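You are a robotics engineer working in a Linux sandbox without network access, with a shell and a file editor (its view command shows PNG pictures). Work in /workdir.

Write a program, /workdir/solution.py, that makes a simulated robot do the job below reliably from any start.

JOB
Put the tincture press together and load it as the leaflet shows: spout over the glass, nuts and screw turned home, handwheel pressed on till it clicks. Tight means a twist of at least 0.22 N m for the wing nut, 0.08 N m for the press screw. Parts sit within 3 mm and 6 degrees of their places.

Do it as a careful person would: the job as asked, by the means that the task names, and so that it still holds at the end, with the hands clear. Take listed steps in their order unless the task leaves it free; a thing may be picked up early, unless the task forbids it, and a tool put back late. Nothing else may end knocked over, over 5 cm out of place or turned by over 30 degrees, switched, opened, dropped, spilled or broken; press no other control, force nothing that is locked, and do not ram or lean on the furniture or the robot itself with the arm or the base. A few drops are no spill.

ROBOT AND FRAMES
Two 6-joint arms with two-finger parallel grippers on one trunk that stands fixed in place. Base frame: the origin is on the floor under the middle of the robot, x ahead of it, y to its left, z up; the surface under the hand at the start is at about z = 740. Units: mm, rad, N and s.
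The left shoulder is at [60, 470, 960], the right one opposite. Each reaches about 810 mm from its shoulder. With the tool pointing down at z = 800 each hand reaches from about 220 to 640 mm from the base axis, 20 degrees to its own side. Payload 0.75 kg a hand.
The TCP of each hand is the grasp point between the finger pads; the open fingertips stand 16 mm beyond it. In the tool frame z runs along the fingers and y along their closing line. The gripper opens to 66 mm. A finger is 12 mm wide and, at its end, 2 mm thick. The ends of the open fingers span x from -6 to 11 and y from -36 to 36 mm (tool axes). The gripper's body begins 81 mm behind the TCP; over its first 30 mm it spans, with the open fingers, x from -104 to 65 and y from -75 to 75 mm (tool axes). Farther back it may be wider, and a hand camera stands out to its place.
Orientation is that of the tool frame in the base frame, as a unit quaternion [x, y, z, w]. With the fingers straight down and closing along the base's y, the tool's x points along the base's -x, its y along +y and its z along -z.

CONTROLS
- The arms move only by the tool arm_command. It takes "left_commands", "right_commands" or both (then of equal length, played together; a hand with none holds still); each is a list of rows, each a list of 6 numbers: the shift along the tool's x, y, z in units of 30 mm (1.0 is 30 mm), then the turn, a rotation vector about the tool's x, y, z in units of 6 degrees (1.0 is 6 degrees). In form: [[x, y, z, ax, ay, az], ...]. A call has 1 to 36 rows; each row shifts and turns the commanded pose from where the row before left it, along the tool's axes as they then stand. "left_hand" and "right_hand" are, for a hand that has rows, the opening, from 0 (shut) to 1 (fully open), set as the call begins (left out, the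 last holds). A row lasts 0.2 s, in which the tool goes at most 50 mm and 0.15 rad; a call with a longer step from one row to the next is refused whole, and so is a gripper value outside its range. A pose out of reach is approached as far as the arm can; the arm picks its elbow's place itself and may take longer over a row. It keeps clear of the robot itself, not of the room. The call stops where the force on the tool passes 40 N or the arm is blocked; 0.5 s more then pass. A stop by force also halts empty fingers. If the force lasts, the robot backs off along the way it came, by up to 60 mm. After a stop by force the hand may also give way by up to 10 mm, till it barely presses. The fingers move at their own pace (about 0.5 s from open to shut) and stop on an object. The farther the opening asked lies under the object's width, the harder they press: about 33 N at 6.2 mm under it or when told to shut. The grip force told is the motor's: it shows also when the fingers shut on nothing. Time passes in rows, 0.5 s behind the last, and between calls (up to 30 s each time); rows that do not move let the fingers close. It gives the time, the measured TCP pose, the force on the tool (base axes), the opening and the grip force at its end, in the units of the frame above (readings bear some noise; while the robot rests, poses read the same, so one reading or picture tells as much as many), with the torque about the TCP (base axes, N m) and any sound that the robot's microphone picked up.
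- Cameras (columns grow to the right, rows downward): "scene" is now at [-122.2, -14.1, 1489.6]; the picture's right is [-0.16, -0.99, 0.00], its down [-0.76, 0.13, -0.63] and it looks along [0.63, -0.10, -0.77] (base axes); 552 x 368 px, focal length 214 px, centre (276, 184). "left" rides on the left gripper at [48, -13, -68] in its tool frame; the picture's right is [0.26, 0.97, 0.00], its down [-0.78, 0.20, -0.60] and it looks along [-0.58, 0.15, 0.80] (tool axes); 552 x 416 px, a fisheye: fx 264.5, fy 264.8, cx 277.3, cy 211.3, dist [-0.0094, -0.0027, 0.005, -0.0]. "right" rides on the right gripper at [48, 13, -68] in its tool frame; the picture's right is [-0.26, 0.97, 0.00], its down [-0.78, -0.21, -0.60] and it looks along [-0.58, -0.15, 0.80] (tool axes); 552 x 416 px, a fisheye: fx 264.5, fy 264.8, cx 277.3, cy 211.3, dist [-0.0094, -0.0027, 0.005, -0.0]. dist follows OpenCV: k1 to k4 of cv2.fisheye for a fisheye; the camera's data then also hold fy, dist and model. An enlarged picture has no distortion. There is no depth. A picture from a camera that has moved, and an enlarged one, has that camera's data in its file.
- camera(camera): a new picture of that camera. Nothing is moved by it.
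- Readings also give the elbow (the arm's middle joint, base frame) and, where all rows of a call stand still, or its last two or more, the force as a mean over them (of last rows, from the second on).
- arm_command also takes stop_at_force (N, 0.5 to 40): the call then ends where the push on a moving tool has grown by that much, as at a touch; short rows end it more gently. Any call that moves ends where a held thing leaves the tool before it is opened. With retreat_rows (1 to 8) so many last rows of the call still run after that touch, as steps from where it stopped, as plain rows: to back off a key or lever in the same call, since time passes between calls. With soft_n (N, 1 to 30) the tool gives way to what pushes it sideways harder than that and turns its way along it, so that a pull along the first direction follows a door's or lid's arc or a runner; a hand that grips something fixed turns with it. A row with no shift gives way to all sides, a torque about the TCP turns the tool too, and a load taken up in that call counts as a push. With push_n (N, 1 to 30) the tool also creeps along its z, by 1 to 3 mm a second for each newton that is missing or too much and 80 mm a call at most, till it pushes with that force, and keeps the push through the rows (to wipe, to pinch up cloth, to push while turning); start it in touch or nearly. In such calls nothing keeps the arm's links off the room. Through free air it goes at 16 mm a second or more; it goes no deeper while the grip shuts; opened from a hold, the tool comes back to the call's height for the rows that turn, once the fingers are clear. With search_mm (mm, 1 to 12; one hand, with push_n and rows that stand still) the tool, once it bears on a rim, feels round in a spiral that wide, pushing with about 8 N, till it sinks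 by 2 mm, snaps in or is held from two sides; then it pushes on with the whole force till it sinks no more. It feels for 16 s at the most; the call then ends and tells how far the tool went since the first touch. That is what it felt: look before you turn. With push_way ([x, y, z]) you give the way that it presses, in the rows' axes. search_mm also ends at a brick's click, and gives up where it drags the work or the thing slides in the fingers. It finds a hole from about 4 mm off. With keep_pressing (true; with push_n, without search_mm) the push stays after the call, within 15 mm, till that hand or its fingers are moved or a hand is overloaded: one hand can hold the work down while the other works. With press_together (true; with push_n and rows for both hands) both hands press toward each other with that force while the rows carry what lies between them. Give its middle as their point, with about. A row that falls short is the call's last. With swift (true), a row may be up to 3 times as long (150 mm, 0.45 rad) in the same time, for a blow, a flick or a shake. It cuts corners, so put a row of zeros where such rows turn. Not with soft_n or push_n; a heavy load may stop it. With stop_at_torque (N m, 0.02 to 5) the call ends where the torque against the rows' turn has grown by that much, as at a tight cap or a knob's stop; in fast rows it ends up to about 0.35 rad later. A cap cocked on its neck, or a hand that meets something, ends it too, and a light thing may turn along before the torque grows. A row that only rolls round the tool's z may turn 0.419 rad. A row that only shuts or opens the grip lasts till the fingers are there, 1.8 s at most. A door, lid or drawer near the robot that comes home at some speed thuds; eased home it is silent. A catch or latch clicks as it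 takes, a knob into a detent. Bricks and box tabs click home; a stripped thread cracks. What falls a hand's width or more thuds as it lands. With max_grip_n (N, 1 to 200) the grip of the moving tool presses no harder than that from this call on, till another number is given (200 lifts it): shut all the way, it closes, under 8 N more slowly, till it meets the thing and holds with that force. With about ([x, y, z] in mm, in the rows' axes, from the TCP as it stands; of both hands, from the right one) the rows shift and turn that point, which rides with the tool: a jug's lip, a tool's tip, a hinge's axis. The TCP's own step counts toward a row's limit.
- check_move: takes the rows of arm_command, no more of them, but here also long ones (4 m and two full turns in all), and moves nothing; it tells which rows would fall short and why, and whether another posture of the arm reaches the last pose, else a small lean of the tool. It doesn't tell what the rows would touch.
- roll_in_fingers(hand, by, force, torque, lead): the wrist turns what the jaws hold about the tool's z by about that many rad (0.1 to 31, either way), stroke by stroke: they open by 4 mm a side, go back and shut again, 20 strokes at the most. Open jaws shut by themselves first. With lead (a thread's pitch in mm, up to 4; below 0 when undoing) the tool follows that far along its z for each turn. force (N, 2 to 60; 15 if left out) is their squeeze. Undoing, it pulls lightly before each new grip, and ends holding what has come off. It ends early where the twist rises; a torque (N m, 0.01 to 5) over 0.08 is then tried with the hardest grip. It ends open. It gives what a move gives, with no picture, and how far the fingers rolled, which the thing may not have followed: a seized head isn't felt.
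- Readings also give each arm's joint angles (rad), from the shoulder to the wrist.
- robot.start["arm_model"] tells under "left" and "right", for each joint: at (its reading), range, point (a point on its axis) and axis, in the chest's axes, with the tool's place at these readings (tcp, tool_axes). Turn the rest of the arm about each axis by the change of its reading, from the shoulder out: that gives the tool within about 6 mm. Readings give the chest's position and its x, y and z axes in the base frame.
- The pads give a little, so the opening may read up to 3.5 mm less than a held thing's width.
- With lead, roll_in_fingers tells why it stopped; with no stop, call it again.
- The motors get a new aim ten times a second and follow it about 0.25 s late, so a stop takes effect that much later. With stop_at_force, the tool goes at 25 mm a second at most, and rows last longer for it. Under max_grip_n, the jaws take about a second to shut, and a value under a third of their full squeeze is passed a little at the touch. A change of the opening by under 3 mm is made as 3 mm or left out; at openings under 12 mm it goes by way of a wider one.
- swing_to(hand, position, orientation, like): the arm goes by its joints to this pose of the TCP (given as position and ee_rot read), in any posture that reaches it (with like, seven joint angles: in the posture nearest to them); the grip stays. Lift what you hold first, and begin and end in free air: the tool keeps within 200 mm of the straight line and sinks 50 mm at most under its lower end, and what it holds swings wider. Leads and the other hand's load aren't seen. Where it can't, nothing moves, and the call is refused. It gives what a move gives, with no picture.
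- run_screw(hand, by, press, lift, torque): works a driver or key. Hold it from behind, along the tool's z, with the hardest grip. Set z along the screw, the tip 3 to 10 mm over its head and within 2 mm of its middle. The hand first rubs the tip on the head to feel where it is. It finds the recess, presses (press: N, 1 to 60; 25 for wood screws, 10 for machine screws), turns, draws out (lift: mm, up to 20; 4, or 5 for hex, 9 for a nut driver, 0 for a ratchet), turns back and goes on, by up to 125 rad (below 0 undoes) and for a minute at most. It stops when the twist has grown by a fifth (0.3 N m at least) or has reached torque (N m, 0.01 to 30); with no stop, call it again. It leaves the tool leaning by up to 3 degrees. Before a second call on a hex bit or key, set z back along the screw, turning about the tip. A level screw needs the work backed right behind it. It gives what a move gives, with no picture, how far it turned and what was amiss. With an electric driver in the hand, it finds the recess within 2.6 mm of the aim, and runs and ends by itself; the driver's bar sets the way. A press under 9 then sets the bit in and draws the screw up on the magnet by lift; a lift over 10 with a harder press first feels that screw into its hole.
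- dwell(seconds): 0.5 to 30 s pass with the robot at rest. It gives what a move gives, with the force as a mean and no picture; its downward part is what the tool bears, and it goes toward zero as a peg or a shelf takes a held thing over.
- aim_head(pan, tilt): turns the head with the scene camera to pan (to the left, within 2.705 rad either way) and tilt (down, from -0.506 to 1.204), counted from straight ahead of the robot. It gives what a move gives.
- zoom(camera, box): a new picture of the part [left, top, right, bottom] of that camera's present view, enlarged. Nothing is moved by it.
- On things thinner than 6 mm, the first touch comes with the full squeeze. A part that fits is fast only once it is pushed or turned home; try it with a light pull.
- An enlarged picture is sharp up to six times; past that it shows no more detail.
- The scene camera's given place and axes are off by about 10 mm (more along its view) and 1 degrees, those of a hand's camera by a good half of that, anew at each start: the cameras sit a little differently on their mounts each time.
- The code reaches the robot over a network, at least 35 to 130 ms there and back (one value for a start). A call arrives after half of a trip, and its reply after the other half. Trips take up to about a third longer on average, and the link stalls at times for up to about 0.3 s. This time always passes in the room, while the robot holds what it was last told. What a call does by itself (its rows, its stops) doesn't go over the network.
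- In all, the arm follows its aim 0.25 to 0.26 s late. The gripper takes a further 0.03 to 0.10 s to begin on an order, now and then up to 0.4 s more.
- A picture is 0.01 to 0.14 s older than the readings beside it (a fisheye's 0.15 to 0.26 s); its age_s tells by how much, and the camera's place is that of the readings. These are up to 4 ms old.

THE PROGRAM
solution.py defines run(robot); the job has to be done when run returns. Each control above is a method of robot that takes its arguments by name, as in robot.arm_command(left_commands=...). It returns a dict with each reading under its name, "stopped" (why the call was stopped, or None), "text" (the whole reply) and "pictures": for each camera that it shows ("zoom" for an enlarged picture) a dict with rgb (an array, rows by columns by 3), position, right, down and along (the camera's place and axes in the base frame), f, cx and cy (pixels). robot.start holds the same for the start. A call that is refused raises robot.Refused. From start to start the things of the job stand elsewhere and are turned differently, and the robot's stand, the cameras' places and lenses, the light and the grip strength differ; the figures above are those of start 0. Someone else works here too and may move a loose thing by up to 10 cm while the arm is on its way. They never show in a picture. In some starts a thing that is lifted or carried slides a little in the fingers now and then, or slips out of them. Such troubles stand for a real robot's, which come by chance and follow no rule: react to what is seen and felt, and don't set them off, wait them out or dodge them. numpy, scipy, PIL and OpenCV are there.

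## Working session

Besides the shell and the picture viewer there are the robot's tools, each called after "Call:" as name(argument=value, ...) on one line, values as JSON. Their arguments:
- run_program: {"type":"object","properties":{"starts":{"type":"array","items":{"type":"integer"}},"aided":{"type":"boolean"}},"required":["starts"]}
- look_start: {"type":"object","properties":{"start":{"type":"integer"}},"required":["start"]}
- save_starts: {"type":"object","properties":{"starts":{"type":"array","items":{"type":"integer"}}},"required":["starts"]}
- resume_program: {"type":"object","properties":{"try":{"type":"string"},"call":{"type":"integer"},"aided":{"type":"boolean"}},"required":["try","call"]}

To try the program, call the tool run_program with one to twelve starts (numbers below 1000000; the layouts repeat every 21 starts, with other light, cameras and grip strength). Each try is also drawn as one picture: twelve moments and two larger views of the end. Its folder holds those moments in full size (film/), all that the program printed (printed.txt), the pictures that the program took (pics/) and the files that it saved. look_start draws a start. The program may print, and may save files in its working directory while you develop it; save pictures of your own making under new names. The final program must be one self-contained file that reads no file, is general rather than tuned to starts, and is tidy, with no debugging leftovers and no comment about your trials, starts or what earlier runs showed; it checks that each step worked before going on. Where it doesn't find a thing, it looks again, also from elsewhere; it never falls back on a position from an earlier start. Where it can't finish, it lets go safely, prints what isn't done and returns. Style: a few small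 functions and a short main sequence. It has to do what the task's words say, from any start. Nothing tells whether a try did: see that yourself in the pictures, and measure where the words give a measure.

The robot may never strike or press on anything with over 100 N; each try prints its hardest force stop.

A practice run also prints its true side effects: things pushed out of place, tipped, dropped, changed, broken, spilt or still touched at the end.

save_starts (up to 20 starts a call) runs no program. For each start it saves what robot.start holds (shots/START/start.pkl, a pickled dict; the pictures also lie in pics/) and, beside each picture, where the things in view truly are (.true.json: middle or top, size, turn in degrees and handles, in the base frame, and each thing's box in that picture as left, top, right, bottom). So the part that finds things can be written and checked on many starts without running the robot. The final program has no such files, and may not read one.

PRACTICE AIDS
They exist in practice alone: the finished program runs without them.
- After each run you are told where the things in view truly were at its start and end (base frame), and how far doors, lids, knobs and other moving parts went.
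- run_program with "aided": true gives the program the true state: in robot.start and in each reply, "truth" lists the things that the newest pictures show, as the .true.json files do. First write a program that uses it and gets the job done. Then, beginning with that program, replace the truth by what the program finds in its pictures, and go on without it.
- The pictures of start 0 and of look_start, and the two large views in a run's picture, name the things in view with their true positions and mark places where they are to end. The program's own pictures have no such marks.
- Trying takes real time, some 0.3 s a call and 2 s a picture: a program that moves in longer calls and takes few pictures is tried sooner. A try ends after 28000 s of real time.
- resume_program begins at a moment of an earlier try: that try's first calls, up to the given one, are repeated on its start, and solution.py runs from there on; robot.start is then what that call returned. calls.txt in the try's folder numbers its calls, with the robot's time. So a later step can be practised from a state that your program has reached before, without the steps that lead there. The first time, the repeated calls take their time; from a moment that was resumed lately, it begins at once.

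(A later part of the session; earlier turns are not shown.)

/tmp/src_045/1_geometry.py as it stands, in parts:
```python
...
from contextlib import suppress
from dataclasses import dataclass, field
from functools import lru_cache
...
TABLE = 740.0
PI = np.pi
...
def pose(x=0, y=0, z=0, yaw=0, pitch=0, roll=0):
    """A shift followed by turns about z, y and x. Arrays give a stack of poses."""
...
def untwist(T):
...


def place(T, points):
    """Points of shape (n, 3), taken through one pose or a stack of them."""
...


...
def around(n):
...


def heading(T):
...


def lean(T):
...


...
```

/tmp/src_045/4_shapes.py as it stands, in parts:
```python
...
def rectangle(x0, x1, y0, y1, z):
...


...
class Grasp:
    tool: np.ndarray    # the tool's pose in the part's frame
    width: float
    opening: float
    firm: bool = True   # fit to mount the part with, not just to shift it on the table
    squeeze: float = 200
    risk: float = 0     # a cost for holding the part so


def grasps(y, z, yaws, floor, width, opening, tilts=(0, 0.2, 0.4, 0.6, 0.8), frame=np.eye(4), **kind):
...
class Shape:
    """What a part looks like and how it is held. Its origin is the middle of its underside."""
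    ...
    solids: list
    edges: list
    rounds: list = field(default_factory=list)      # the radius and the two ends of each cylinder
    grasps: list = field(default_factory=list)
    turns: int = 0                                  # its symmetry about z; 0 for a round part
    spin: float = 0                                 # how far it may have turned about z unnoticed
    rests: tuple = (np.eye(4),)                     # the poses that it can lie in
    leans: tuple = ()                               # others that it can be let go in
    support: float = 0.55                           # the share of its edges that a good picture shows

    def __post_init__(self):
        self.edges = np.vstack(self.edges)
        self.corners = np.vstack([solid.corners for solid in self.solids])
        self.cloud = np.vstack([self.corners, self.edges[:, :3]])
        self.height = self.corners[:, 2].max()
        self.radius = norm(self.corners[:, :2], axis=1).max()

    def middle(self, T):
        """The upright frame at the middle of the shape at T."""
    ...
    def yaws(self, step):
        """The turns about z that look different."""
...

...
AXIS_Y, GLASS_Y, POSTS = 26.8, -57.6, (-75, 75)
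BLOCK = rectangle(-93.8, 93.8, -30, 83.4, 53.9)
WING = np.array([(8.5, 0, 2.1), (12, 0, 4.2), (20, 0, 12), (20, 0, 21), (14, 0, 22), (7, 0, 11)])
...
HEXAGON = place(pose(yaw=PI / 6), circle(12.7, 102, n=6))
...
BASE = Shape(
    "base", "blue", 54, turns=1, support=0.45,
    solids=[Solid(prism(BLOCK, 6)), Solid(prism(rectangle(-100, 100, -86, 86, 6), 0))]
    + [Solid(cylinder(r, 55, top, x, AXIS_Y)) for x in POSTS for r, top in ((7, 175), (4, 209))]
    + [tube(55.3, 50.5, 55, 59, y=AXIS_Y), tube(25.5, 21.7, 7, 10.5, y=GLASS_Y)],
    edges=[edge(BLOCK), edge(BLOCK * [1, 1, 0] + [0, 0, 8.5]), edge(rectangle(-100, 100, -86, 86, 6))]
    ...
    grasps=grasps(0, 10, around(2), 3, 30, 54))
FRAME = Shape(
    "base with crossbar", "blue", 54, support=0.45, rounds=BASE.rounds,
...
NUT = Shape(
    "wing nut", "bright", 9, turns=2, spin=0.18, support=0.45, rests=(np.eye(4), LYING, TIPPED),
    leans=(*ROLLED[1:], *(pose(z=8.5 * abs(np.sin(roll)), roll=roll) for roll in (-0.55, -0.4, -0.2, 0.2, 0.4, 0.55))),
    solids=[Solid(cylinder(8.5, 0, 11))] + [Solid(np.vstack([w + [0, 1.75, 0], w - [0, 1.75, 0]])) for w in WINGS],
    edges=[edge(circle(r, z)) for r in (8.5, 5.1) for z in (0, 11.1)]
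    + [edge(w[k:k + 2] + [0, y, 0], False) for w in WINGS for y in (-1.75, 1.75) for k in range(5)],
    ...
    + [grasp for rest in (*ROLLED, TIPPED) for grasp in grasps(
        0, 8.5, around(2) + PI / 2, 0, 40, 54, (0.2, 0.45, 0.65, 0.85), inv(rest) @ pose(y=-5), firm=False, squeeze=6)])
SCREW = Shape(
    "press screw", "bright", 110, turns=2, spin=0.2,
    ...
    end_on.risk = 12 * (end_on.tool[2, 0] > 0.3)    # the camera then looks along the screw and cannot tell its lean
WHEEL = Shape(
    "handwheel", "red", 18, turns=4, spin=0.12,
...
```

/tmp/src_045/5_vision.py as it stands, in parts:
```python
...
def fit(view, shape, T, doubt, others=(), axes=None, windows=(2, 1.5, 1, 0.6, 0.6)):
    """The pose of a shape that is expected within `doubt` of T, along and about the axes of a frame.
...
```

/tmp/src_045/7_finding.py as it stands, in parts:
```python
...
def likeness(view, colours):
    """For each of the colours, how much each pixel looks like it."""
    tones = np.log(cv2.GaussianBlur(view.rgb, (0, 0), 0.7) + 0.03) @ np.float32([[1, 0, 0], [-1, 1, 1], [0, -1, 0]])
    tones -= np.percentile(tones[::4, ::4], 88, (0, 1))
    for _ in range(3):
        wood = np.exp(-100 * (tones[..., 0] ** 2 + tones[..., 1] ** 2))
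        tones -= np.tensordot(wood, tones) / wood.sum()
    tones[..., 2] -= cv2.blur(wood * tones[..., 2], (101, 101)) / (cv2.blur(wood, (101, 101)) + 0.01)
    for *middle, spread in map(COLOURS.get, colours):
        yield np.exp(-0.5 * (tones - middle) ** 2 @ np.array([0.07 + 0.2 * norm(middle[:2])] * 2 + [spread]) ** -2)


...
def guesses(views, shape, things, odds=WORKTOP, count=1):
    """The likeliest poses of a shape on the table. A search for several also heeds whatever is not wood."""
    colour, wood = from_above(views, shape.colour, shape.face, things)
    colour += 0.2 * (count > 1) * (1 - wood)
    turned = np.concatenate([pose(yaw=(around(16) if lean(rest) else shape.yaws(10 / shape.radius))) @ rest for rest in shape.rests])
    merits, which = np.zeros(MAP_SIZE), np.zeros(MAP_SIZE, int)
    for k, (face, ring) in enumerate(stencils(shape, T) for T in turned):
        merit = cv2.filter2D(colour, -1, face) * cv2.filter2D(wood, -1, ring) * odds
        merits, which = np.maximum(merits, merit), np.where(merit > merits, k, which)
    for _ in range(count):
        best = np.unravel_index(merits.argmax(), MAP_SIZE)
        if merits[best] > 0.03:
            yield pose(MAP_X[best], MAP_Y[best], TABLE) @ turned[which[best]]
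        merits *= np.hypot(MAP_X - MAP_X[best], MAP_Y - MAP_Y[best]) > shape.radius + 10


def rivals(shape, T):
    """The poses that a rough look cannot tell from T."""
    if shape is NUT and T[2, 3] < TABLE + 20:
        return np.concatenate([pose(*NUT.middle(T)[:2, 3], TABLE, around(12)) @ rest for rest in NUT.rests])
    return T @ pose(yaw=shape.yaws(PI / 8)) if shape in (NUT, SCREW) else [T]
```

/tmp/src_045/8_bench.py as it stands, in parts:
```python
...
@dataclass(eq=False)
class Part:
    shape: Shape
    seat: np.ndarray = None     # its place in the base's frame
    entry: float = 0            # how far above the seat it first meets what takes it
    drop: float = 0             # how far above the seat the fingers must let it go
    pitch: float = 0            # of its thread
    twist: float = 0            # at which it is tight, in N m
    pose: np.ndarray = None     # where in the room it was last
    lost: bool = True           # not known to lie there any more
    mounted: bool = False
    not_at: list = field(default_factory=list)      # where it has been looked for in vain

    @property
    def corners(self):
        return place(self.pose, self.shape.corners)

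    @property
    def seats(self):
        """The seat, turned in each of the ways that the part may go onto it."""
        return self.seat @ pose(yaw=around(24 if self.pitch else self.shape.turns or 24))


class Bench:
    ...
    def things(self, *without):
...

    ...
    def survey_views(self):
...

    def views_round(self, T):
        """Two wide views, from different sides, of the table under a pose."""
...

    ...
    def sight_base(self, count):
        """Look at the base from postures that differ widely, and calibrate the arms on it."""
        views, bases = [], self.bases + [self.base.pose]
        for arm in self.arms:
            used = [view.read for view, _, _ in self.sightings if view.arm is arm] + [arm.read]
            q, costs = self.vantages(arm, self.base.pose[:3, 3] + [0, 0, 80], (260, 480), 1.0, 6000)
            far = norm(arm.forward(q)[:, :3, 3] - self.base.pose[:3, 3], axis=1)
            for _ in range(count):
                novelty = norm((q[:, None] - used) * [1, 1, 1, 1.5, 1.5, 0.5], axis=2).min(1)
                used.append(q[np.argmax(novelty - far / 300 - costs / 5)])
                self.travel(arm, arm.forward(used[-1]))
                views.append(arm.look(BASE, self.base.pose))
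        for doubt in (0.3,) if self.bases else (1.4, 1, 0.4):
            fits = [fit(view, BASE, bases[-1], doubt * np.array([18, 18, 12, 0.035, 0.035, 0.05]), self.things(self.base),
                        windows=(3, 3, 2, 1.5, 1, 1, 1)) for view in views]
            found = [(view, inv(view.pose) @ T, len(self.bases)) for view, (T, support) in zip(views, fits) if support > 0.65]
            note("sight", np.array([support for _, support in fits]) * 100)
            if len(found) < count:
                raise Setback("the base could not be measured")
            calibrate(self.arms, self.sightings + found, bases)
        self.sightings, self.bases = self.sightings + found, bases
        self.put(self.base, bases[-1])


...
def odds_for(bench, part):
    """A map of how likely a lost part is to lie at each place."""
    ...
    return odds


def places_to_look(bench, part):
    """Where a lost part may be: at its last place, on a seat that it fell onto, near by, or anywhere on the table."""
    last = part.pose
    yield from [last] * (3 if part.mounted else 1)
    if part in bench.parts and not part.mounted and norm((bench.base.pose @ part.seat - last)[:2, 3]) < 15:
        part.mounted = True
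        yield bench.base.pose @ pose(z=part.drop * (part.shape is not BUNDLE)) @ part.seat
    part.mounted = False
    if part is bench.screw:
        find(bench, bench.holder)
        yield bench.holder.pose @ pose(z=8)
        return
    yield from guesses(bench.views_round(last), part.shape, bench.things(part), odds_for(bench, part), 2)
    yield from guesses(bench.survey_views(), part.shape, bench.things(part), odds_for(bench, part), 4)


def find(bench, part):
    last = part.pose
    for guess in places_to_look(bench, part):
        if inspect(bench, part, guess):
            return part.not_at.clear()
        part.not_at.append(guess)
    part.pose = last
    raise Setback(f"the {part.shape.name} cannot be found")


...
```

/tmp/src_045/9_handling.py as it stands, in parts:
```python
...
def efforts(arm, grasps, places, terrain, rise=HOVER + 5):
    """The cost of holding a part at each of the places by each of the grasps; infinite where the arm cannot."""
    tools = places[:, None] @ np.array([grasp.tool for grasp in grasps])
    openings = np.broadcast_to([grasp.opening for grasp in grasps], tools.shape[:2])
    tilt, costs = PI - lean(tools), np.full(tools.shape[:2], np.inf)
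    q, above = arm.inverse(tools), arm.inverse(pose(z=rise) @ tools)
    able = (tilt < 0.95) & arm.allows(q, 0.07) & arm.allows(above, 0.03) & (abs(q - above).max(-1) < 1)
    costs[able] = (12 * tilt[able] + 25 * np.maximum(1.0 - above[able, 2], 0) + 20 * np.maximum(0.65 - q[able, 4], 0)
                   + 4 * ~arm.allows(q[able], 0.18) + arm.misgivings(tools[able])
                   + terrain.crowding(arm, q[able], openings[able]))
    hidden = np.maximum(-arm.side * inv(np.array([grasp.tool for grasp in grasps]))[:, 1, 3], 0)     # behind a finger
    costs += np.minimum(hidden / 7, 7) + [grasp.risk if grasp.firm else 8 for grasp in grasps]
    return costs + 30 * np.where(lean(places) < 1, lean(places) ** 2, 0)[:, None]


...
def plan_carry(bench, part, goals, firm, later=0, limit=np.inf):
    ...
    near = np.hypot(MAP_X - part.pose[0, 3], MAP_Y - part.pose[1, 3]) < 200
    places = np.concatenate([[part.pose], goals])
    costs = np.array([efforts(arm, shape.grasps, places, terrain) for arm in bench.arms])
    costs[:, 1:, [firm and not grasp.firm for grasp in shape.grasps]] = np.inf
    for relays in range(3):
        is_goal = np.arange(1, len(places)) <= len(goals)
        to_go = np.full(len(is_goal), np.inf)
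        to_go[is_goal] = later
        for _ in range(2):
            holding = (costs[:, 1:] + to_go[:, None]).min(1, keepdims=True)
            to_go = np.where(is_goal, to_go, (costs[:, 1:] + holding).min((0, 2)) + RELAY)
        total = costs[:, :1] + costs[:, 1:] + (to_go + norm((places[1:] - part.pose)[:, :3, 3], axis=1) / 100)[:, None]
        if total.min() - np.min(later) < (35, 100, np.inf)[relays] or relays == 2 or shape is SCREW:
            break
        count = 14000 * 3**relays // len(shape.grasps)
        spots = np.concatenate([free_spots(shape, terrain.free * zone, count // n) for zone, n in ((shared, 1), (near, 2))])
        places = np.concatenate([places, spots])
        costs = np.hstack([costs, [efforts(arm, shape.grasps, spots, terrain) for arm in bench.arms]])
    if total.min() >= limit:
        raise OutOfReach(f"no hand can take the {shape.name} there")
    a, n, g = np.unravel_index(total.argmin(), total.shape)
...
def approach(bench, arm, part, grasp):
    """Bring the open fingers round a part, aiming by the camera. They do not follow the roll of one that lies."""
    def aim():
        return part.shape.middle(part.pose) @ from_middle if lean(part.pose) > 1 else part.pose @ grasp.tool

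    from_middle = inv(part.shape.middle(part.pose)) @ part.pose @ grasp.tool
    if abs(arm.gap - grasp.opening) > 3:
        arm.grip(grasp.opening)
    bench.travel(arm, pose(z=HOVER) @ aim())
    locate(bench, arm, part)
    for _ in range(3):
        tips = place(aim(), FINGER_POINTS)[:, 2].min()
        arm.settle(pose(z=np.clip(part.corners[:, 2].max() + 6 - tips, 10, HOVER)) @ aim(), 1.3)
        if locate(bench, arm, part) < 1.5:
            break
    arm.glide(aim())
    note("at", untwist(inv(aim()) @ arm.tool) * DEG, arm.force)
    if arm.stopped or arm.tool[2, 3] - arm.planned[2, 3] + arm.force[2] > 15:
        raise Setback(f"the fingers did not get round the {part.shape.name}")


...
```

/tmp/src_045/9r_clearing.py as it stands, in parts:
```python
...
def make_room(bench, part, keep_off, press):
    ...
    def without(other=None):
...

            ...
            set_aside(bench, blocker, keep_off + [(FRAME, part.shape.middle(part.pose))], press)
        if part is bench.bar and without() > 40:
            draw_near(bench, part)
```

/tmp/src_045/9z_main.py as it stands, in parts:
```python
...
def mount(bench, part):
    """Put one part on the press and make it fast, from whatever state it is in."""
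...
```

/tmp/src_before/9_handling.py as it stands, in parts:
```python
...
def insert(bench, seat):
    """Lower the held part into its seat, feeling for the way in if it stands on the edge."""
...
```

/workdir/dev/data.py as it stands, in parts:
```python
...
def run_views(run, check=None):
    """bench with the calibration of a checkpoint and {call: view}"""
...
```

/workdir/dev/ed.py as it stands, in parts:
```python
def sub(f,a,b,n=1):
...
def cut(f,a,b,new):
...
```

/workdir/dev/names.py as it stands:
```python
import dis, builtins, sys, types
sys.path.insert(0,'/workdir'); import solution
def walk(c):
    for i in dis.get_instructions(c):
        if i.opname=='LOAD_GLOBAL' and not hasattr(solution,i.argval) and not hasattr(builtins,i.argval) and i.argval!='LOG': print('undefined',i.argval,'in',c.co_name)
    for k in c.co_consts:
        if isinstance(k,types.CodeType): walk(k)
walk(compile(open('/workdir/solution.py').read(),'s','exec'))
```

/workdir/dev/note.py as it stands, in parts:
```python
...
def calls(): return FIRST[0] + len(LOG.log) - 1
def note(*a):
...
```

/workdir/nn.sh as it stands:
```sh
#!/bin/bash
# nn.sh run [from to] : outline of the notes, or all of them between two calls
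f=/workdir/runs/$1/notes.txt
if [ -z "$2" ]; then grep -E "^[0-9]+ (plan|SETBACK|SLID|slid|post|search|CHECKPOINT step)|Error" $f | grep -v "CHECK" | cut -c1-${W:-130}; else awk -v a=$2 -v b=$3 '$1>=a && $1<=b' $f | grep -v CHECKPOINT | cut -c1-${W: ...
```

```bash
cd /workdir; for x in "121 147 160" "72 262 272" "76 215 223" "86 111 122" "89 129 140" "91 202 212" "92 165 173"; do set -- $x; ./nn.sh 045_start$1 $2 $3 | grep -E " at |measure" | tail -2 | cut -c1-110; done; echo; for x in "040_start53 225 275" "042_start57 268 340" "045_start76 349 430"; do set -- $x; ./nn.sh $1 $2 $3 | grep -vE "measure base|^[0-9]+ at" | cut -c1-110; echo; done
```

```text
153 measure wing nut right 0.87 [-0.2 -0.7  0.2 -0.   0.2 -3.7] 
154 at [ 2.   2.1 -5.7 -0.1 -0.2  0.2] [ -9.5 -11.5  13.1]
268 measure wing nut right 0.90 [ 0.2  0.1  0.  -0.1  0.   0.4] 
269 at [ 2.7 -0.4 -2.6  0.   0.6  0.1] [-10.2  -2.4  15.9]
221 measure wing nut right 0.87 [-0.7 -0.1  0.4 -0.1  0.3  0.4] 
222 at [-1.8  4.9 -8.2 -0.8  0.2  0.6] [-2.7 -3.8  8.7]
117 measure wing nut right 0.80 [ 0.2 -0.5  0.  -0.   0.  -0.4] 
118 at [-4.5 -1.1 -7.2  0.  -0.7  0.2] [ -9.9 -13.6  20.7]
135 measure wing nut right 0.84 [-0.5 -0.  -0.3  0.2  0.2  0.4] 
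136 at [-1.9  0.8 -6.8  0.3  0.2 -0.2] [-4.9  0.2 19.1]
210 measure wing nut left 0.89 [ 0.2 -0.8 -0.2  0.1  0.1 -0.5] 
211 at [ 3.9  1.1 -4.8 -0.2  0.1  0.5] [-8.4  9.8 13.6]
171 measure wing nut right 0.83 [-0.1 -0.3  0.1  0.2  0.3 -0.2] 
172 at [-2.8  1.2 -6.6  0.1 -0.4 -0.1] [-8.7 -3.1 15.2]

225 measure pan left 0.85 [ 1.  -1.3 -0.7 -0.1  0.1 -2.4] 
229 measure pan left 0.77 [ 0.6  0.6 -0.4  0.1 -0.1 -0.5] 
233 hand pan 0.61 gap 3.3 [ 1.8  0.4  1.6  0.7 -0.4  0.7]
235 hand pan 0.71 gap 3.3 [1.7 0.1 3.2 1.1 0.7 1.2]
236 off [ 5.4 -1.   4.5 -1.7 -2.  -0.9]
239 hand pan 0.63 gap 3.3 [ 2.2 -0.4  3.4  0.7  0.4  0.4]
240 off [0.5 1.1 0.3 0.2 0.  0.5]
241 depth -2.5 [ 0.6 -3.7  5.8] [0.1 1.2 0.8]
242 search [ 1.2 -1.9 -2.2] [ 6.9 -9.   3.9] : [0.0, 1.4, -2.9]
247 measure pan left 0.62 [-0.2 -0.2  0.3  0.  -0.   0.1] 
247 SITS pan [ 1.7 -2.   3.2  2. ] -2.0
251 measure pan right 0.95 [ 0.9 -0.7  2.5 -0.1 -0.1  0.8] 
251 measure pan right 0.95 [ 0.  -0.   0.1 -0.1 -0.1  0. ] 
251 SITS pan [0.9 0.5 2.9 1.3] 0.5
251 SETBACK the pan did not go into its place
256 SITS pan [0.9 0.5 2.9 1.3] 0.5
259 measure pan right 0.78 [ 0.2  0.4  0.7 -0.3 -0.2  0.3] 
259 measure pan right 0.78 [ 0.   0.  -0.  -0.4 -0.3  0.1] 
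259 SITS pan [0.6 1.2 2.1 0.9] 1.2
259 plan pan right [ 371.6 -144. ] goal [ 371.  -143.5  796. ] cost 7+4+0 tilt 0.04
262 measure pan right 0.73 [ 0.3  0.  -1.4 -0.6 -0.7  0.7] 
264 measure pan right 0.75 [ 0.2 -0.  -0.4 -0.4 -0.5 -0.2] 
268 hand pan 0.81 gap 3.1 [-1.7  0.1 -0.4 -0.4  0.4 -2.9]
270 hand pan 0.77 gap 3.1 [-1.8  0.1  0.1 -0.6  0.5 -2.9]
271 off [ 1.4  0.5 11.5 -0.2 -0.4 -0.1]

268 off [-7.7  1.   5.1  1.1  0.4  1.6]
273 hand pan 0.73 gap 2.3 [ 5.7 -0.3 -3.1 -3.4  0.7 -4. ]
274 off [ 2.  -0.1  0.9 -0.1 -0.3  2.3]
279 hand pan 0.73 gap 2.3 [ 6.6 -0.2 -4.2 -4.4  0.9 -4.9]
280 off [-0.3  0.7 -0.8  0.7 -0.2  1. ]
282 hand pan 0.81 gap 2.3 [ 7.5 -0.6 -5.1 -5.4  0.8 -6. ]
283 off [-0.6 -0.5  0.3  0.3  0.2  1.6]
287 depth -2.5 [ 0.2  0.1 -0.9] [ 2.4 -1.1  1.9]
292 measure pan left 0.82 [-0.4  0.7  1.  -0.1  0.  -9.5] 
292 SITS pan [0.9 0.  0.3 9.7] 0.0
295 measure pan left 0.85 [ 0.1 -1.1  1.  -0.1  0.  -1.1] 
295 measure pan left 0.85 [-0.  -0.   0.  -0.1  0.1 -0. ] 
295 SITS pan [ 0.3  1.   0.4 10.8] 1.0
295 SETBACK the pan did not go into its place
300 SITS pan [ 0.3  1.   0.4 10.8] 1.0
304 measure pan right 0.75 [ 0.3 -0.5  0.1  0.1 -0.  -0. ] 
304 measure pan right 0.80 [ 0.   0.  -0.   0.1 -0.  -0.8] 
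304 SITS pan [ 0.7  1.   0.2 11.6] 1.0
304 plan pan right [ 396.  -108.7] goal [ 396.2 -108.   796.1] cost 8+10+0 tilt 0.60
307 measure pan right 0.92 [ 0.6  0.   0.1  0.1 -0.1  0.2] 
309 measure pan right 0.97 [-0.9 -0.2 -0.4  0.3 -0.   0.8] 
313 hand pan 0.96 gap 3.2 [-1.5 -0.1 -1.   0.   0.4 -1.5]
315 hand pan 0.94 gap 3.2 [-2.5  0.2 -1.5  0.8  0.  -2.8]
316 off [ 0.8 -2.4 10.2 -0.8 -0.1  1.4]
319 hand pan 0.88 gap 3.2 [-1.7 -0.3 -0.7 -0.1  0.1 -1.8]
320 off [-0.4 -0.2 -0.3 -0.1 -0.  -1.2]
325 hand pan 0.96 gap 3.2 [-2.2  0.  -0.9  0.4  0.1 -2.3]
326 off [ 0.5  1.1  0.9 -0.1 -0.1  0.7]
328 hand pan 0.88 gap 3.2 [-1.5 -0.4 -0.3 -0.4  0.1 -1.6]
329 off [ 0.1  0.3 -0.5 -0.  -0.2 -0.9]
330 depth -2.5 [2.3 2.  0.5] [-5.6 -5.3  2.7]
335 measure pan right 0.91 [ 0.1 -0.   2.1  0.4 -0.3 -0.1] 
335 SITS pan [3.1 2.8 0.8 0.1] 2.8
338 measure pan right 0.88 [-0.1  0.6  0.4  0.  -0.   0.2] 
338 measure pan right 0.87 [ 0.  0.  0.  0. -0.  0.] 
338 SITS pan [3.5 3.2 0.8 0.1] 3.2
338 SETBACK the pan did not go into its place

349 measure glass left 0.84 [ 0.5  1.   0.9  0.4 -0.4 -0. ] 
349 SITS glass [0.9 0.6 0.5 0. ] 0.6
349 SITS glass [0.9 0.6 0.5 0. ] 0.6
349 SITS pan [427.2  50.7   0.3 109.3] -54.7
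349 plan pan left [616.  431.6] goal [393.8  66.7 796.6] cost 11+17+0 tilt 0.40
352 measure pan left 0.83 [ 0.9 -0.2 -0.7 -0.  -0.  -1.1] 
356 measure pan left 0.81 [ 0.2 -0.  -0.3  0.3  0.2 -0.6] 
360 hand pan 0.76 gap 3.1 [-2.2  0.1  0.5 -0.7  0.3  1.1]
363 hand pan 0.92 gap 3.1 [-3.2 -0.2  0.6 -1.1  0.7  1.9]
364 off [ 2.7  0.4 17.4  0.8 -0.5 -1. ]
368 hand pan 0.89 gap 3.1 [-4.2 -0.2  0.6 -1.4  1.1  2.8]
369 off [ 0.6 -1.  -0.4  0.2 -0.3 -1. ]
371 hand pan 0.85 gap 3.1 [-3.4 -0.5  0.2 -1.8  0.4  2.3]
372 off [-0.5 -0.4  0.3 -1.  -0.1  0.2]
373 depth -2.0 [-0.1 -0.9 -0.7] [ 0.1 -0.6  2.1]
378 measure pan left 0.88 [-0.3 -1.8  1.7  0.1  0.   5.6] 
378 SITS pan [1.  0.9 0.2 5.2] 0.9
382 measure pan right 0.97 [ 0.2  0.5  0.3 -0.1 -0.   0.1] 
382 measure pan right 0.98 [ 0.  -0.   0.  -0.1 -0.1  0. ] 
382 SITS pan [0.8 1.3 0.2 5.3] 1.3
382 SETBACK the pan did not go into its place 
387 SITS pan [0.8 1.3 0.2 5.3] 1.3
390 measure pan right 0.95 [-0.1 -0.2 -0.5 -0.  -0.   0.3] 
390 measure pan right 0.95 [ 0. -0. -0. -0. -0.  0.] 
390 SITS pan [0.8 0.8 0.2 5.6] 0.8
390 plan pan left [391.9  68. ] goal [392.7  68.  798.2] cost 15+8+0 tilt 0.01
394 measure pan left 0.53 [-2.1  4.6  0.1 -0.3 -0.1  1. ] 
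394 SETBACK the pan is not where it was 
402 measure pan left 0.91 [-0.8  2.3  1.7  0.1  0.1  0.3] 
402 measure pan left 0.91 [-0.   0.  -0.   0.1  0.1  0. ] 
402 SITS pan [1.8 2.5 0.2 6. ] 2.5
407 measure pan right 0.93 [ 1.1 -1.9 -1.6 -0.2 -0.  -0.5] 
407 measure pan right 0.94 [-0.  -0.  -0.1 -0.2 -0.   0. ] 
407 SITS pan [0.9 0.8 0.3 5.5] 0.8
407 plan pan right [392.1  67.8] goal [392.9  68.2 798. ] cost 14+12+0 tilt 0.80
410 measure pan right 0.59 [ 0.7  6.  -4.1 -0.3 -0.4  0.3] 
412 measure pan right 0.77 [-1.6 -4.4  2.   0.7  0.8 -0.4] 
414 measure pan right 0.74 [ 0.1 -0.   0.3  0.1 -0.   0. ] 
418 hand pan 0.61 gap 2.2 [-1.3 -0.5 -0.4 -4.6 -2.4 -3.5]
420 hand pan 0.60 gap 2.2 [ 0.  -0.2 -1.3 -4.5 -2.1 -2.6]
421 off [ 2.1 -2.1 12.   0.  -1.  -0.5]
424 hand pan 0.63 gap 2.2 [ 0.5 -0.  -1.7 -4.2 -1.9 -2.3]
425 off [ 0.1  0.4 -1.4  0.5 -0.1 -0.4]
426 depth -2.5 [-2.2  0.5 -0.8] [-4.4 -6.   4.8]
```

```bash
cd /workdir/dev; python3 - <<'E'
from ed import *
sub('1_geometry.py','from dataclasses import dataclass, field','from dataclasses import dataclass, field, replace')
sub('4_shapes.py','''    support: float = 0.55                           # the share of its edges that a good picture shows
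''','''    support: float = 0.55                           # the share of its edges that a good picture shows
    fallen: "Shape" = None                          # how it lies and is held once it has toppled
''')
sub('4_shapes.py','''        self.radius = norm(self.corners[:, :2], axis=1).max()''','''        self.radius = norm(place(self.rests[0], self.corners)[:, :2], axis=1).max()''')
sub('4_shapes.py','''FRAME = Shape(''','''ON_BACK, ON_END = pose(z=22, roll=PI), pose(z=92, pitch=PI / 2) @ pose(z=-8)
ON_SIDE = pose(z=15, roll=PI / 2) @ pose(z=-11)
BAR.fallen = replace(
    BAR, rests=(ON_BACK, ON_SIDE), leans=(np.eye(4), ON_END, ON_END),
    grasps=BAR.grasps + grasps(0, 16, around(2), 7, 30, 54, frame=inv(ON_BACK), firm=False)
    + grasps(0, 15, around(2), 3, 22, 46, frame=inv(ON_SIDE), firm=False))
FRAME = Shape(''')
sub('4_shapes.py','''WHEEL = Shape(''','''PRONE = pose(z=11, pitch=PI / 2 - 0.075) @ pose(z=-86)
SCREW.fallen = replace(
    SCREW, face=10, rests=tuple(pose(31) @ PRONE @ pose(yaw=PI / 6 + PI / 3 * np.arange(3))),
    grasps=grasps(0, 94, around(12), 87, 24, 44))
WHEEL = Shape(''')
sub('8_bench.py','''class Part:
    shape: Shape
''','''class Part:
    kind: Shape
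''')
sub('8_bench.py','''    @property
    def corners(self):
        return place(self.pose, self.shape.corners)
''','''    @property
    def shape(self):
        toppled = self.kind.fallen and self.pose is not None and lean(self.pose) > 0.5
        return self.kind.fallen if toppled else self.kind

    @property
    def corners(self):
        return place(self.pose, self.shape.corners)
''')
sub('9_handling.py','if lean(part.pose) > 1 else part.pose @ grasp.tool','if rolls else part.pose @ grasp.tool')
sub('9_handling.py','''    from_middle = inv(''','''    rolls = part.shape is NUT and lean(part.pose) > 1
    from_middle = inv(''')
sub('9_handling.py','They do not follow the roll of one that lies.','They do not follow the roll of a lying nut.')
sub('9_handling.py','''        for _ in range(2):
            holding''','''        for _ in range(3):
            holding''')
sub('9_handling.py','''    return costs + 30 * np.where(lean(places) < 1, lean(places) ** 2, 0)[:, None]''','''    slant = lean(places)[:, None]
    return costs + np.where(slant < 1, 30 * slant**2, 150 * abs(tools[..., 2, 1]))''')
sub('9_handling.py','''        total = costs[:, :1] + costs[:, 1:] + (to_go + norm((places[1:] - part.pose)[:, :3, 3], axis=1) / 100)[:, None]
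''','''        far = norm((places[1:] - part.pose)[:, :3, 3], axis=1)
        total = costs[:, :1] + costs[:, 1:] + to_go[:, None] + np.outer(far, [grasp.toll for grasp in shape.grasps])
''')
sub('4_shapes.py','''    risk: float = 0     # a cost for holding the part so
''','''    risk: float = 0     # a cost for holding the part so
    toll: float = 0.01  # and one for each mm that it is carried so
''')
sub('4_shapes.py','''        0, 8.5, around(2) + PI / 2, 0, 40, 54, (0.2, 0.45, 0.65, 0.85), inv(rest) @ pose(y=-5), firm=False, squeeze=6)])''','''        0, 8.5, around(2) + PI / 2, 0, 40, 54, (0.2, 0.45, 0.65, 0.85), inv(rest) @ pose(y=-5),
        firm=False, squeeze=6, toll=0.09)])''')
sub('9r_clearing.py','if part is bench.bar and without() > 40:','if part.shape is BAR and without() > 40:')
E
grep -n "\.shape\b" ../src/8_bench.py ../src/7_finding.py | cut -c1-170; python3 - <<'E'
import sys; sys.path.insert(0,'/workdir/dev')
from data import *
print(place(pose(31)@PRONE, np.array([[0,0,0],[0,0,86],[0,0,102],[0,0,110.]])))
for r in SCREW.fallen.rests+BAR.fallen.rests+BAR.fallen.leans:
    sh=SCREW if any(r is x for x in SCREW.fallen.rests) else BAR
    c=place(r,sh.corners); print(c.min(0),c.max(0), lean(r))
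print(place(SCREW.fallen.rests[0],HEXAGON), SCREW.fallen.radius, len(BAR.fallen.grasps), len(SCREW.fallen.grasps))
E
```

```text
../src/8_bench.py:23:        return place(self.pose, self.shape.corners)
../src/8_bench.py:28:        return self.seat @ pose(yaw=around(24 if self.pitch else self.shape.turns or 24))
../src/8_bench.py:55:        return [(part.shape, part.pose) for part in self.everything if not part.lost and part not in without]
../src/8_bench.py:67:        return Terrain([(part.shape, part.pose) for part in self.everything
../src/8_bench.py:173:    shape, whole, windows = part.shape, [part], (2, 1.5, 1, 0.6, 0.6)
../src/8_bench.py:177:    others = bench.things(*whole) + ([(bench.hold.shape, bench.hold.pose)] if bench.hold else [])
../src/8_bench.py:185:    note("measure", part.shape.name, view.arm.name, "%.2f" % support, untwist(inv(part.pose) @ T) * DEG, np.sort([f[1] * 100 for f in fits])[::-1][1
../src/8_bench.py:192:        raise Setback(f"the {part.shape.name} is not where it was")
../src/8_bench.py:200:    starts = rivals(part.shape, part.pose) if turned else [part.pose]
../src/8_bench.py:201:    return measure(bench, arm.look(part.shape, part.pose), part, starts, doubt)
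../src/8_bench.py:208:        arm = bench.go_over(part.shape.middle(guess)[:3, 3], (170 + part.shape.height, 450), 0.8, bench.arms)
../src/8_bench.py:211:        view = arm.look(part.shape, part.pose)
../src/8_bench.py:212:        measure(bench, view, part, rivals(part.shape, part.pose), [7, 7, 3, 0.008, 0.008, 0.06 * (part.shape.turns > 0)])
../src/8_bench.py:234:        yield bench.base.pose @ pose(z=part.drop * (part.shape is not BUNDLE)) @ part.seat
../src/8_bench.py:240:    yield from guesses(bench.views_round(last), part.shape, bench.things(part), odds_for(bench, part), 2)
../src/8_bench.py:241:    yield from guesses(bench.survey_views(), part.shape, bench.things(part), odds_for(bench, part), 4)
../src/8_bench.py:251:    raise Setback(f"the {part.shape.name} cannot be found")
../src/8_bench.py:265:    for part in sorted(bench.everything, key=lambda part: clearest_first.index(part.shape)):
../src/8_bench.py:269:        guess = next(guesses(views, part.shape, bench.things(part)), None)
../src/8_bench.py:271:            raise Setback(f"the {part.shape.name} is not in view")
[[-54.76   0.     4.56]
 [ 31.     0.    11.  ]
 [ 46.96   0.    12.2 ]
 [ 54.93   0.    12.8 ]]
[-55.09 -11.    -1.66] [55.34 11.   24.86] 1.4957963267948966
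[-55.1  -11.    -1.66] [55.23 11.   24.86] 1.4957963267948966
[-55.09 -11.    -1.66] [55.34 11.   24.86] 1.4957963267948966
[-92. -15.   0.] [92. 15. 22.] 3.141592653589793
[-92. -11.  -0.] [92. 11. 30.] 1.5707963267948963
[-92. -15.   0.] [92. 15. 22.] 0.0
[ -8. -15.   0.] [ 14.  15. 184.] 1.5707963267948963
[ -8. -15.   0.] [ 14.  15. 184.] 1.5707963267948963
[[ 47.43  11.     5.87]
 [ 46.48  11.    18.53]
 [ 46.     0.    24.86]
 [ 46.48 -11.    18.53]
 [ 47.43 -11.     5.87]
 [ 47.91  -0.    -0.47]] 55.361318585198305 54 108
```

```bash
cd /workdir/dev; python3 - <<'E'
from ed import *
cut('4_shapes.py','ON_BACK, ON_END =','FRAME = Shape(','''ON_BACK, ON_SIDE = pose(z=22, roll=PI), pose(z=15, roll=PI / 2) @ pose(z=-11)
BAR.fallen = replace(
    BAR, rests=(ON_BACK, ON_SIDE), leans=(np.eye(4), *pose(z=92, pitch=[-PI / 2, PI / 2]) @ pose(z=-8)),
    grasps=BAR.grasps + grasps(0, 16, around(2), 7, 30, 54, frame=inv(ON_BACK), firm=False)
    + grasps(0, 15, around(2), 3, 22, 46, frame=inv(ON_SIDE), firm=False))
''')
cut('4_shapes.py','PRONE = ','WHEEL = Shape(','''PRONE = pose(31, 0, 11, pitch=PI / 2 - 0.075) @ pose(z=-86, yaw=around(6))
SCREW.fallen = replace(SCREW, face=10, rests=(PRONE[0],), leans=(*PRONE[1:],),
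                       grasps=grasps(0, 94, around(6), 87, 24, 44, (0.6, 0.8, 1.0)))
''')
cut('7_finding.py','def rivals(shape, T):',None,'''def rivals(shape, T):
    """The poses that a rough look cannot tell from T."""
    middle, low = shape.middle(T), place(T, shape.corners)[:, 2].max() < TABLE + 45
    if shape is NUT and low:
        return np.concatenate([pose(*middle[:2, 3], TABLE, around(12)) @ rest for rest in NUT.rests])
    if shape in (BAR, BAR.fallen) and low:
        return pose(*middle[:2, 3], TABLE, heading(T) + np.array([0, 0, 0, PI])) @ [np.eye(4), ON_BACK, ON_SIDE, ON_SIDE]
    if shape is SCREW.fallen:
        return np.concatenate([middle @ pose(yaw=yaw) @ inv(middle) @ T @ pose(yaw=around(6)[:3]) for yaw in (0, PI)])
    return T @ pose(yaw=shape.yaws(PI / 8)) if shape in (NUT, SCREW) else [T]


''')
sub('7_finding.py','''    turned = np.concatenate([pose(yaw=(around(16) if lean(rest) else shape.yaws(10 / shape.radius))) @ rest for rest in shape.rests])
''','''    yaws = around(max(int(shape.radius / 1.6), 16))
    turned = np.concatenate([pose(yaw=yaws if lean(rest) else shape.yaws(10 / shape.radius)) @ rest for rest in shape.rests])
''')
sub('8_bench.py','''    part.mounted = False
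    if part is bench.screw:
        find(bench, bench.holder)
        yield bench.holder.pose @ pose(z=8)
        return
    yield from guesses(bench.views_round(last), part.shape, bench.things(part), odds_for(bench, part), 2)
    yield from guesses(bench.survey_views(), part.shape, bench.things(part), odds_for(bench, part), 4)
''','''    part.mounted, shape = False, part.kind
    if part is bench.screw:
        find(bench, bench.holder)
        yield bench.holder.pose @ pose(z=8)
        shape = SCREW.fallen
    yield from guesses(bench.views_round(last), shape, bench.things(part), odds_for(bench, part), 2)
    yield from guesses(bench.survey_views(), shape, bench.things(part), odds_for(bench, part), 4)
''')
sub('8_bench.py','''    for guess in places_to_look(bench, part):
        if inspect''','''    for guess in places_to_look(bench, part):
        if part is bench.base and np.cos(heading(inv(last) @ guess)) < 0:
            guess = guess @ ABOUT_FACE
        if inspect''')
sub('4_shapes.py','''BLOCK = rectangle(''','''ABOUT_FACE = pose(0, 2 * AXIS_Y, 0, PI)     # the base turned so shows the same block and posts
BLOCK = rectangle(''')
cut('8_bench.py','        for doubt in (0.3,) if self.bases','            note("sight"','''        if not self.bases:
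            bases[-1] = max(bases[-1], bases[-1] @ ABOUT_FACE, key=lambda T: sum(support for _, support in fit_all(T, 1.4)))
        for doubt in (0.3,) if self.bases else (1.4, 1, 0.4):
            fits = fit_all(bases[-1], doubt)
''')
sub('8_bench.py','''        views, bases = [], self.bases + [self.base.pose]
''','''        def fit_all(T, doubt):
            return [fit(view, BASE, T, doubt * np.array([18, 18, 12, 0.035, 0.035, 0.05]), self.things(self.base),
                        windows=(3, 3, 2, 1.5, 1, 1, 1)) for view in views]

        views, bases = [], self.bases + [self.base.pose]
''')
E
cat > t73.py <<'E'
from data import *
for run in sys.argv[1:]:
    b,get=run_views(run,'surveyed'); T=b.bases[0]
    for a in b.arms: a.offsets=a.offsets*0; a.mount_error=np.r_[-(a.mount@a.fingers_seen)[:3,3],0,0,0]
    views=[get(c) for c in get.calls[:18]]
    g=next(guesses(views[:8],BASE,[]))
    f=lambda T: np.array([fit(v,BASE,T,1.4*np.array([18,18,12,.035,.035,.05]),windows=(3,3,2,1.5,1,1,1))[1] for v in views[8:]])
    a,c=f(g),f(g@ABOUT_FACE); print(run,untwist(inv(T)@g)*DEG,a.mean().round(2),c.mean().round(2),(a>c).sum(),flush=True)
E
python3 t73.py 045_start92 045_start86 045_start88 045_start91 045_start76 045_start89 045_start75 043_start71 043_start56 042_start50
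```

```text
045_start92 [ 3.39 24.05  0.    0.    0.    1.63] 0.73 0.86 0
045_start86 [23.    4.97  0.    0.    0.    4.03] 0.82 0.72 9
045_start88 [ 0.49  1.89  0.    0.    0.   -0.76] 0.89 0.78 10
045_start91 [-17.85 -17.96   0.     0.     0.    -4.1 ] 0.9 0.78 10
045_start76 [11.36 15.95  0.    0.    0.   -0.16] 0.89 0.77 10
045_start89 [ 17.31 -16.46   0.     0.     0.     2.59] 0.89 0.76 10
045_start75 [17.02 11.18  0.    0.    0.   -0.68] 0.92 0.81 10
043_start71 [-0.75  1.72  0.    0.    0.   -0.82] 0.81 0.7 10
043_start56 [ 9.7  -0.06  0.    0.    0.    3.42] 0.89 0.82 9
042_start50 [-3.27 -2.57  0.    0.    0.   -5.17] 0.85 0.75 9
```

```bash
cd /workdir && wc -l src/*.py && cat build.sh && ls dev | head -120 && ls
```

```text
   85 src/1_geometry.py
  194 src/2_arm.py
   24 src/3_camera.py
  260 src/4_shapes.py
  154 src/5_vision.py
   87 src/6_room.py
  103 src/7_finding.py
  289 src/8_bench.py
  261 src/9_handling.py
  124 src/9r_clearing.py
  172 src/9s_base.py
  101 src/9t_threads.py
   80 src/9z_main.py
 1934 total
#!/bin/bash
# build.sh [dev files...] : joins the modules (and any development tail) into solution.py
cd /workdir; cat src/*.py > solution.py
if [ $# -gt 0 ]; then cat dev/harness.py >> solution.py; for f in "$@"; do cat dev/$f >> solution.py; done; fi
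python3 -c "import solution" && wc -l solution.py
python3 dev/names.py
aid.py
all.py
allplans.sh
basefits.pkl
cal14.pkl
cal6.py
data.py
dims.py
e1.py
e2.py
e3.py
e4.py
e5.py
e6.py
e6b.py
e7.py
ed.py
fake.py
fing14.pkl
harness.py
kin.py
lg.py
lib0.py
m0.py
m1.py
m2.py
m3.py
m4.py
m5.py
m6.py
m7.py
mon.sh
mv.py
names.py
note.py
poses7.pkl
pv.py
replay.py
res.py
t1.py
t10.py
t11.py
t12.py
t13.py
t14.py
t15.py
t16.py
t17.py
t18.py
t19.py
t2.py
t20.py
t21.py
t22.py
t23.py
t24.py
t25.py
t26.py
t27.py
t28.py
t29.py
t3.py
t30.py
t31.py
t32.py
t33.py
t34.py
t35.py
t36.py
t37.py
t38.py
t39.py
t4.py
t40.py
t41.py
t42.py
t43.py
t44.py
t45.py
t46.py
t47.py
t48.py
t49.py
t5.py
t50.py
t51.py
t52.py
t53.py
t54.py
t55.py
t56.py
t57.py
t58.py
t59.py
t6.py
t60.py
t61.py
t62.py
t63.py
t64.py
t65.py
t66.py
t7.py
t70.py
t71.py
t72.py
t73.py
t8.py
t9.py
tell.py
top.py
vis.py
x1.py
x10.py
x11.py
x2.py
x3.py
x4.py
x5.py
x6.py
build.sh
dev
mont.py
nn.sh
pics
runs
shots
solution.py
src
start0
```

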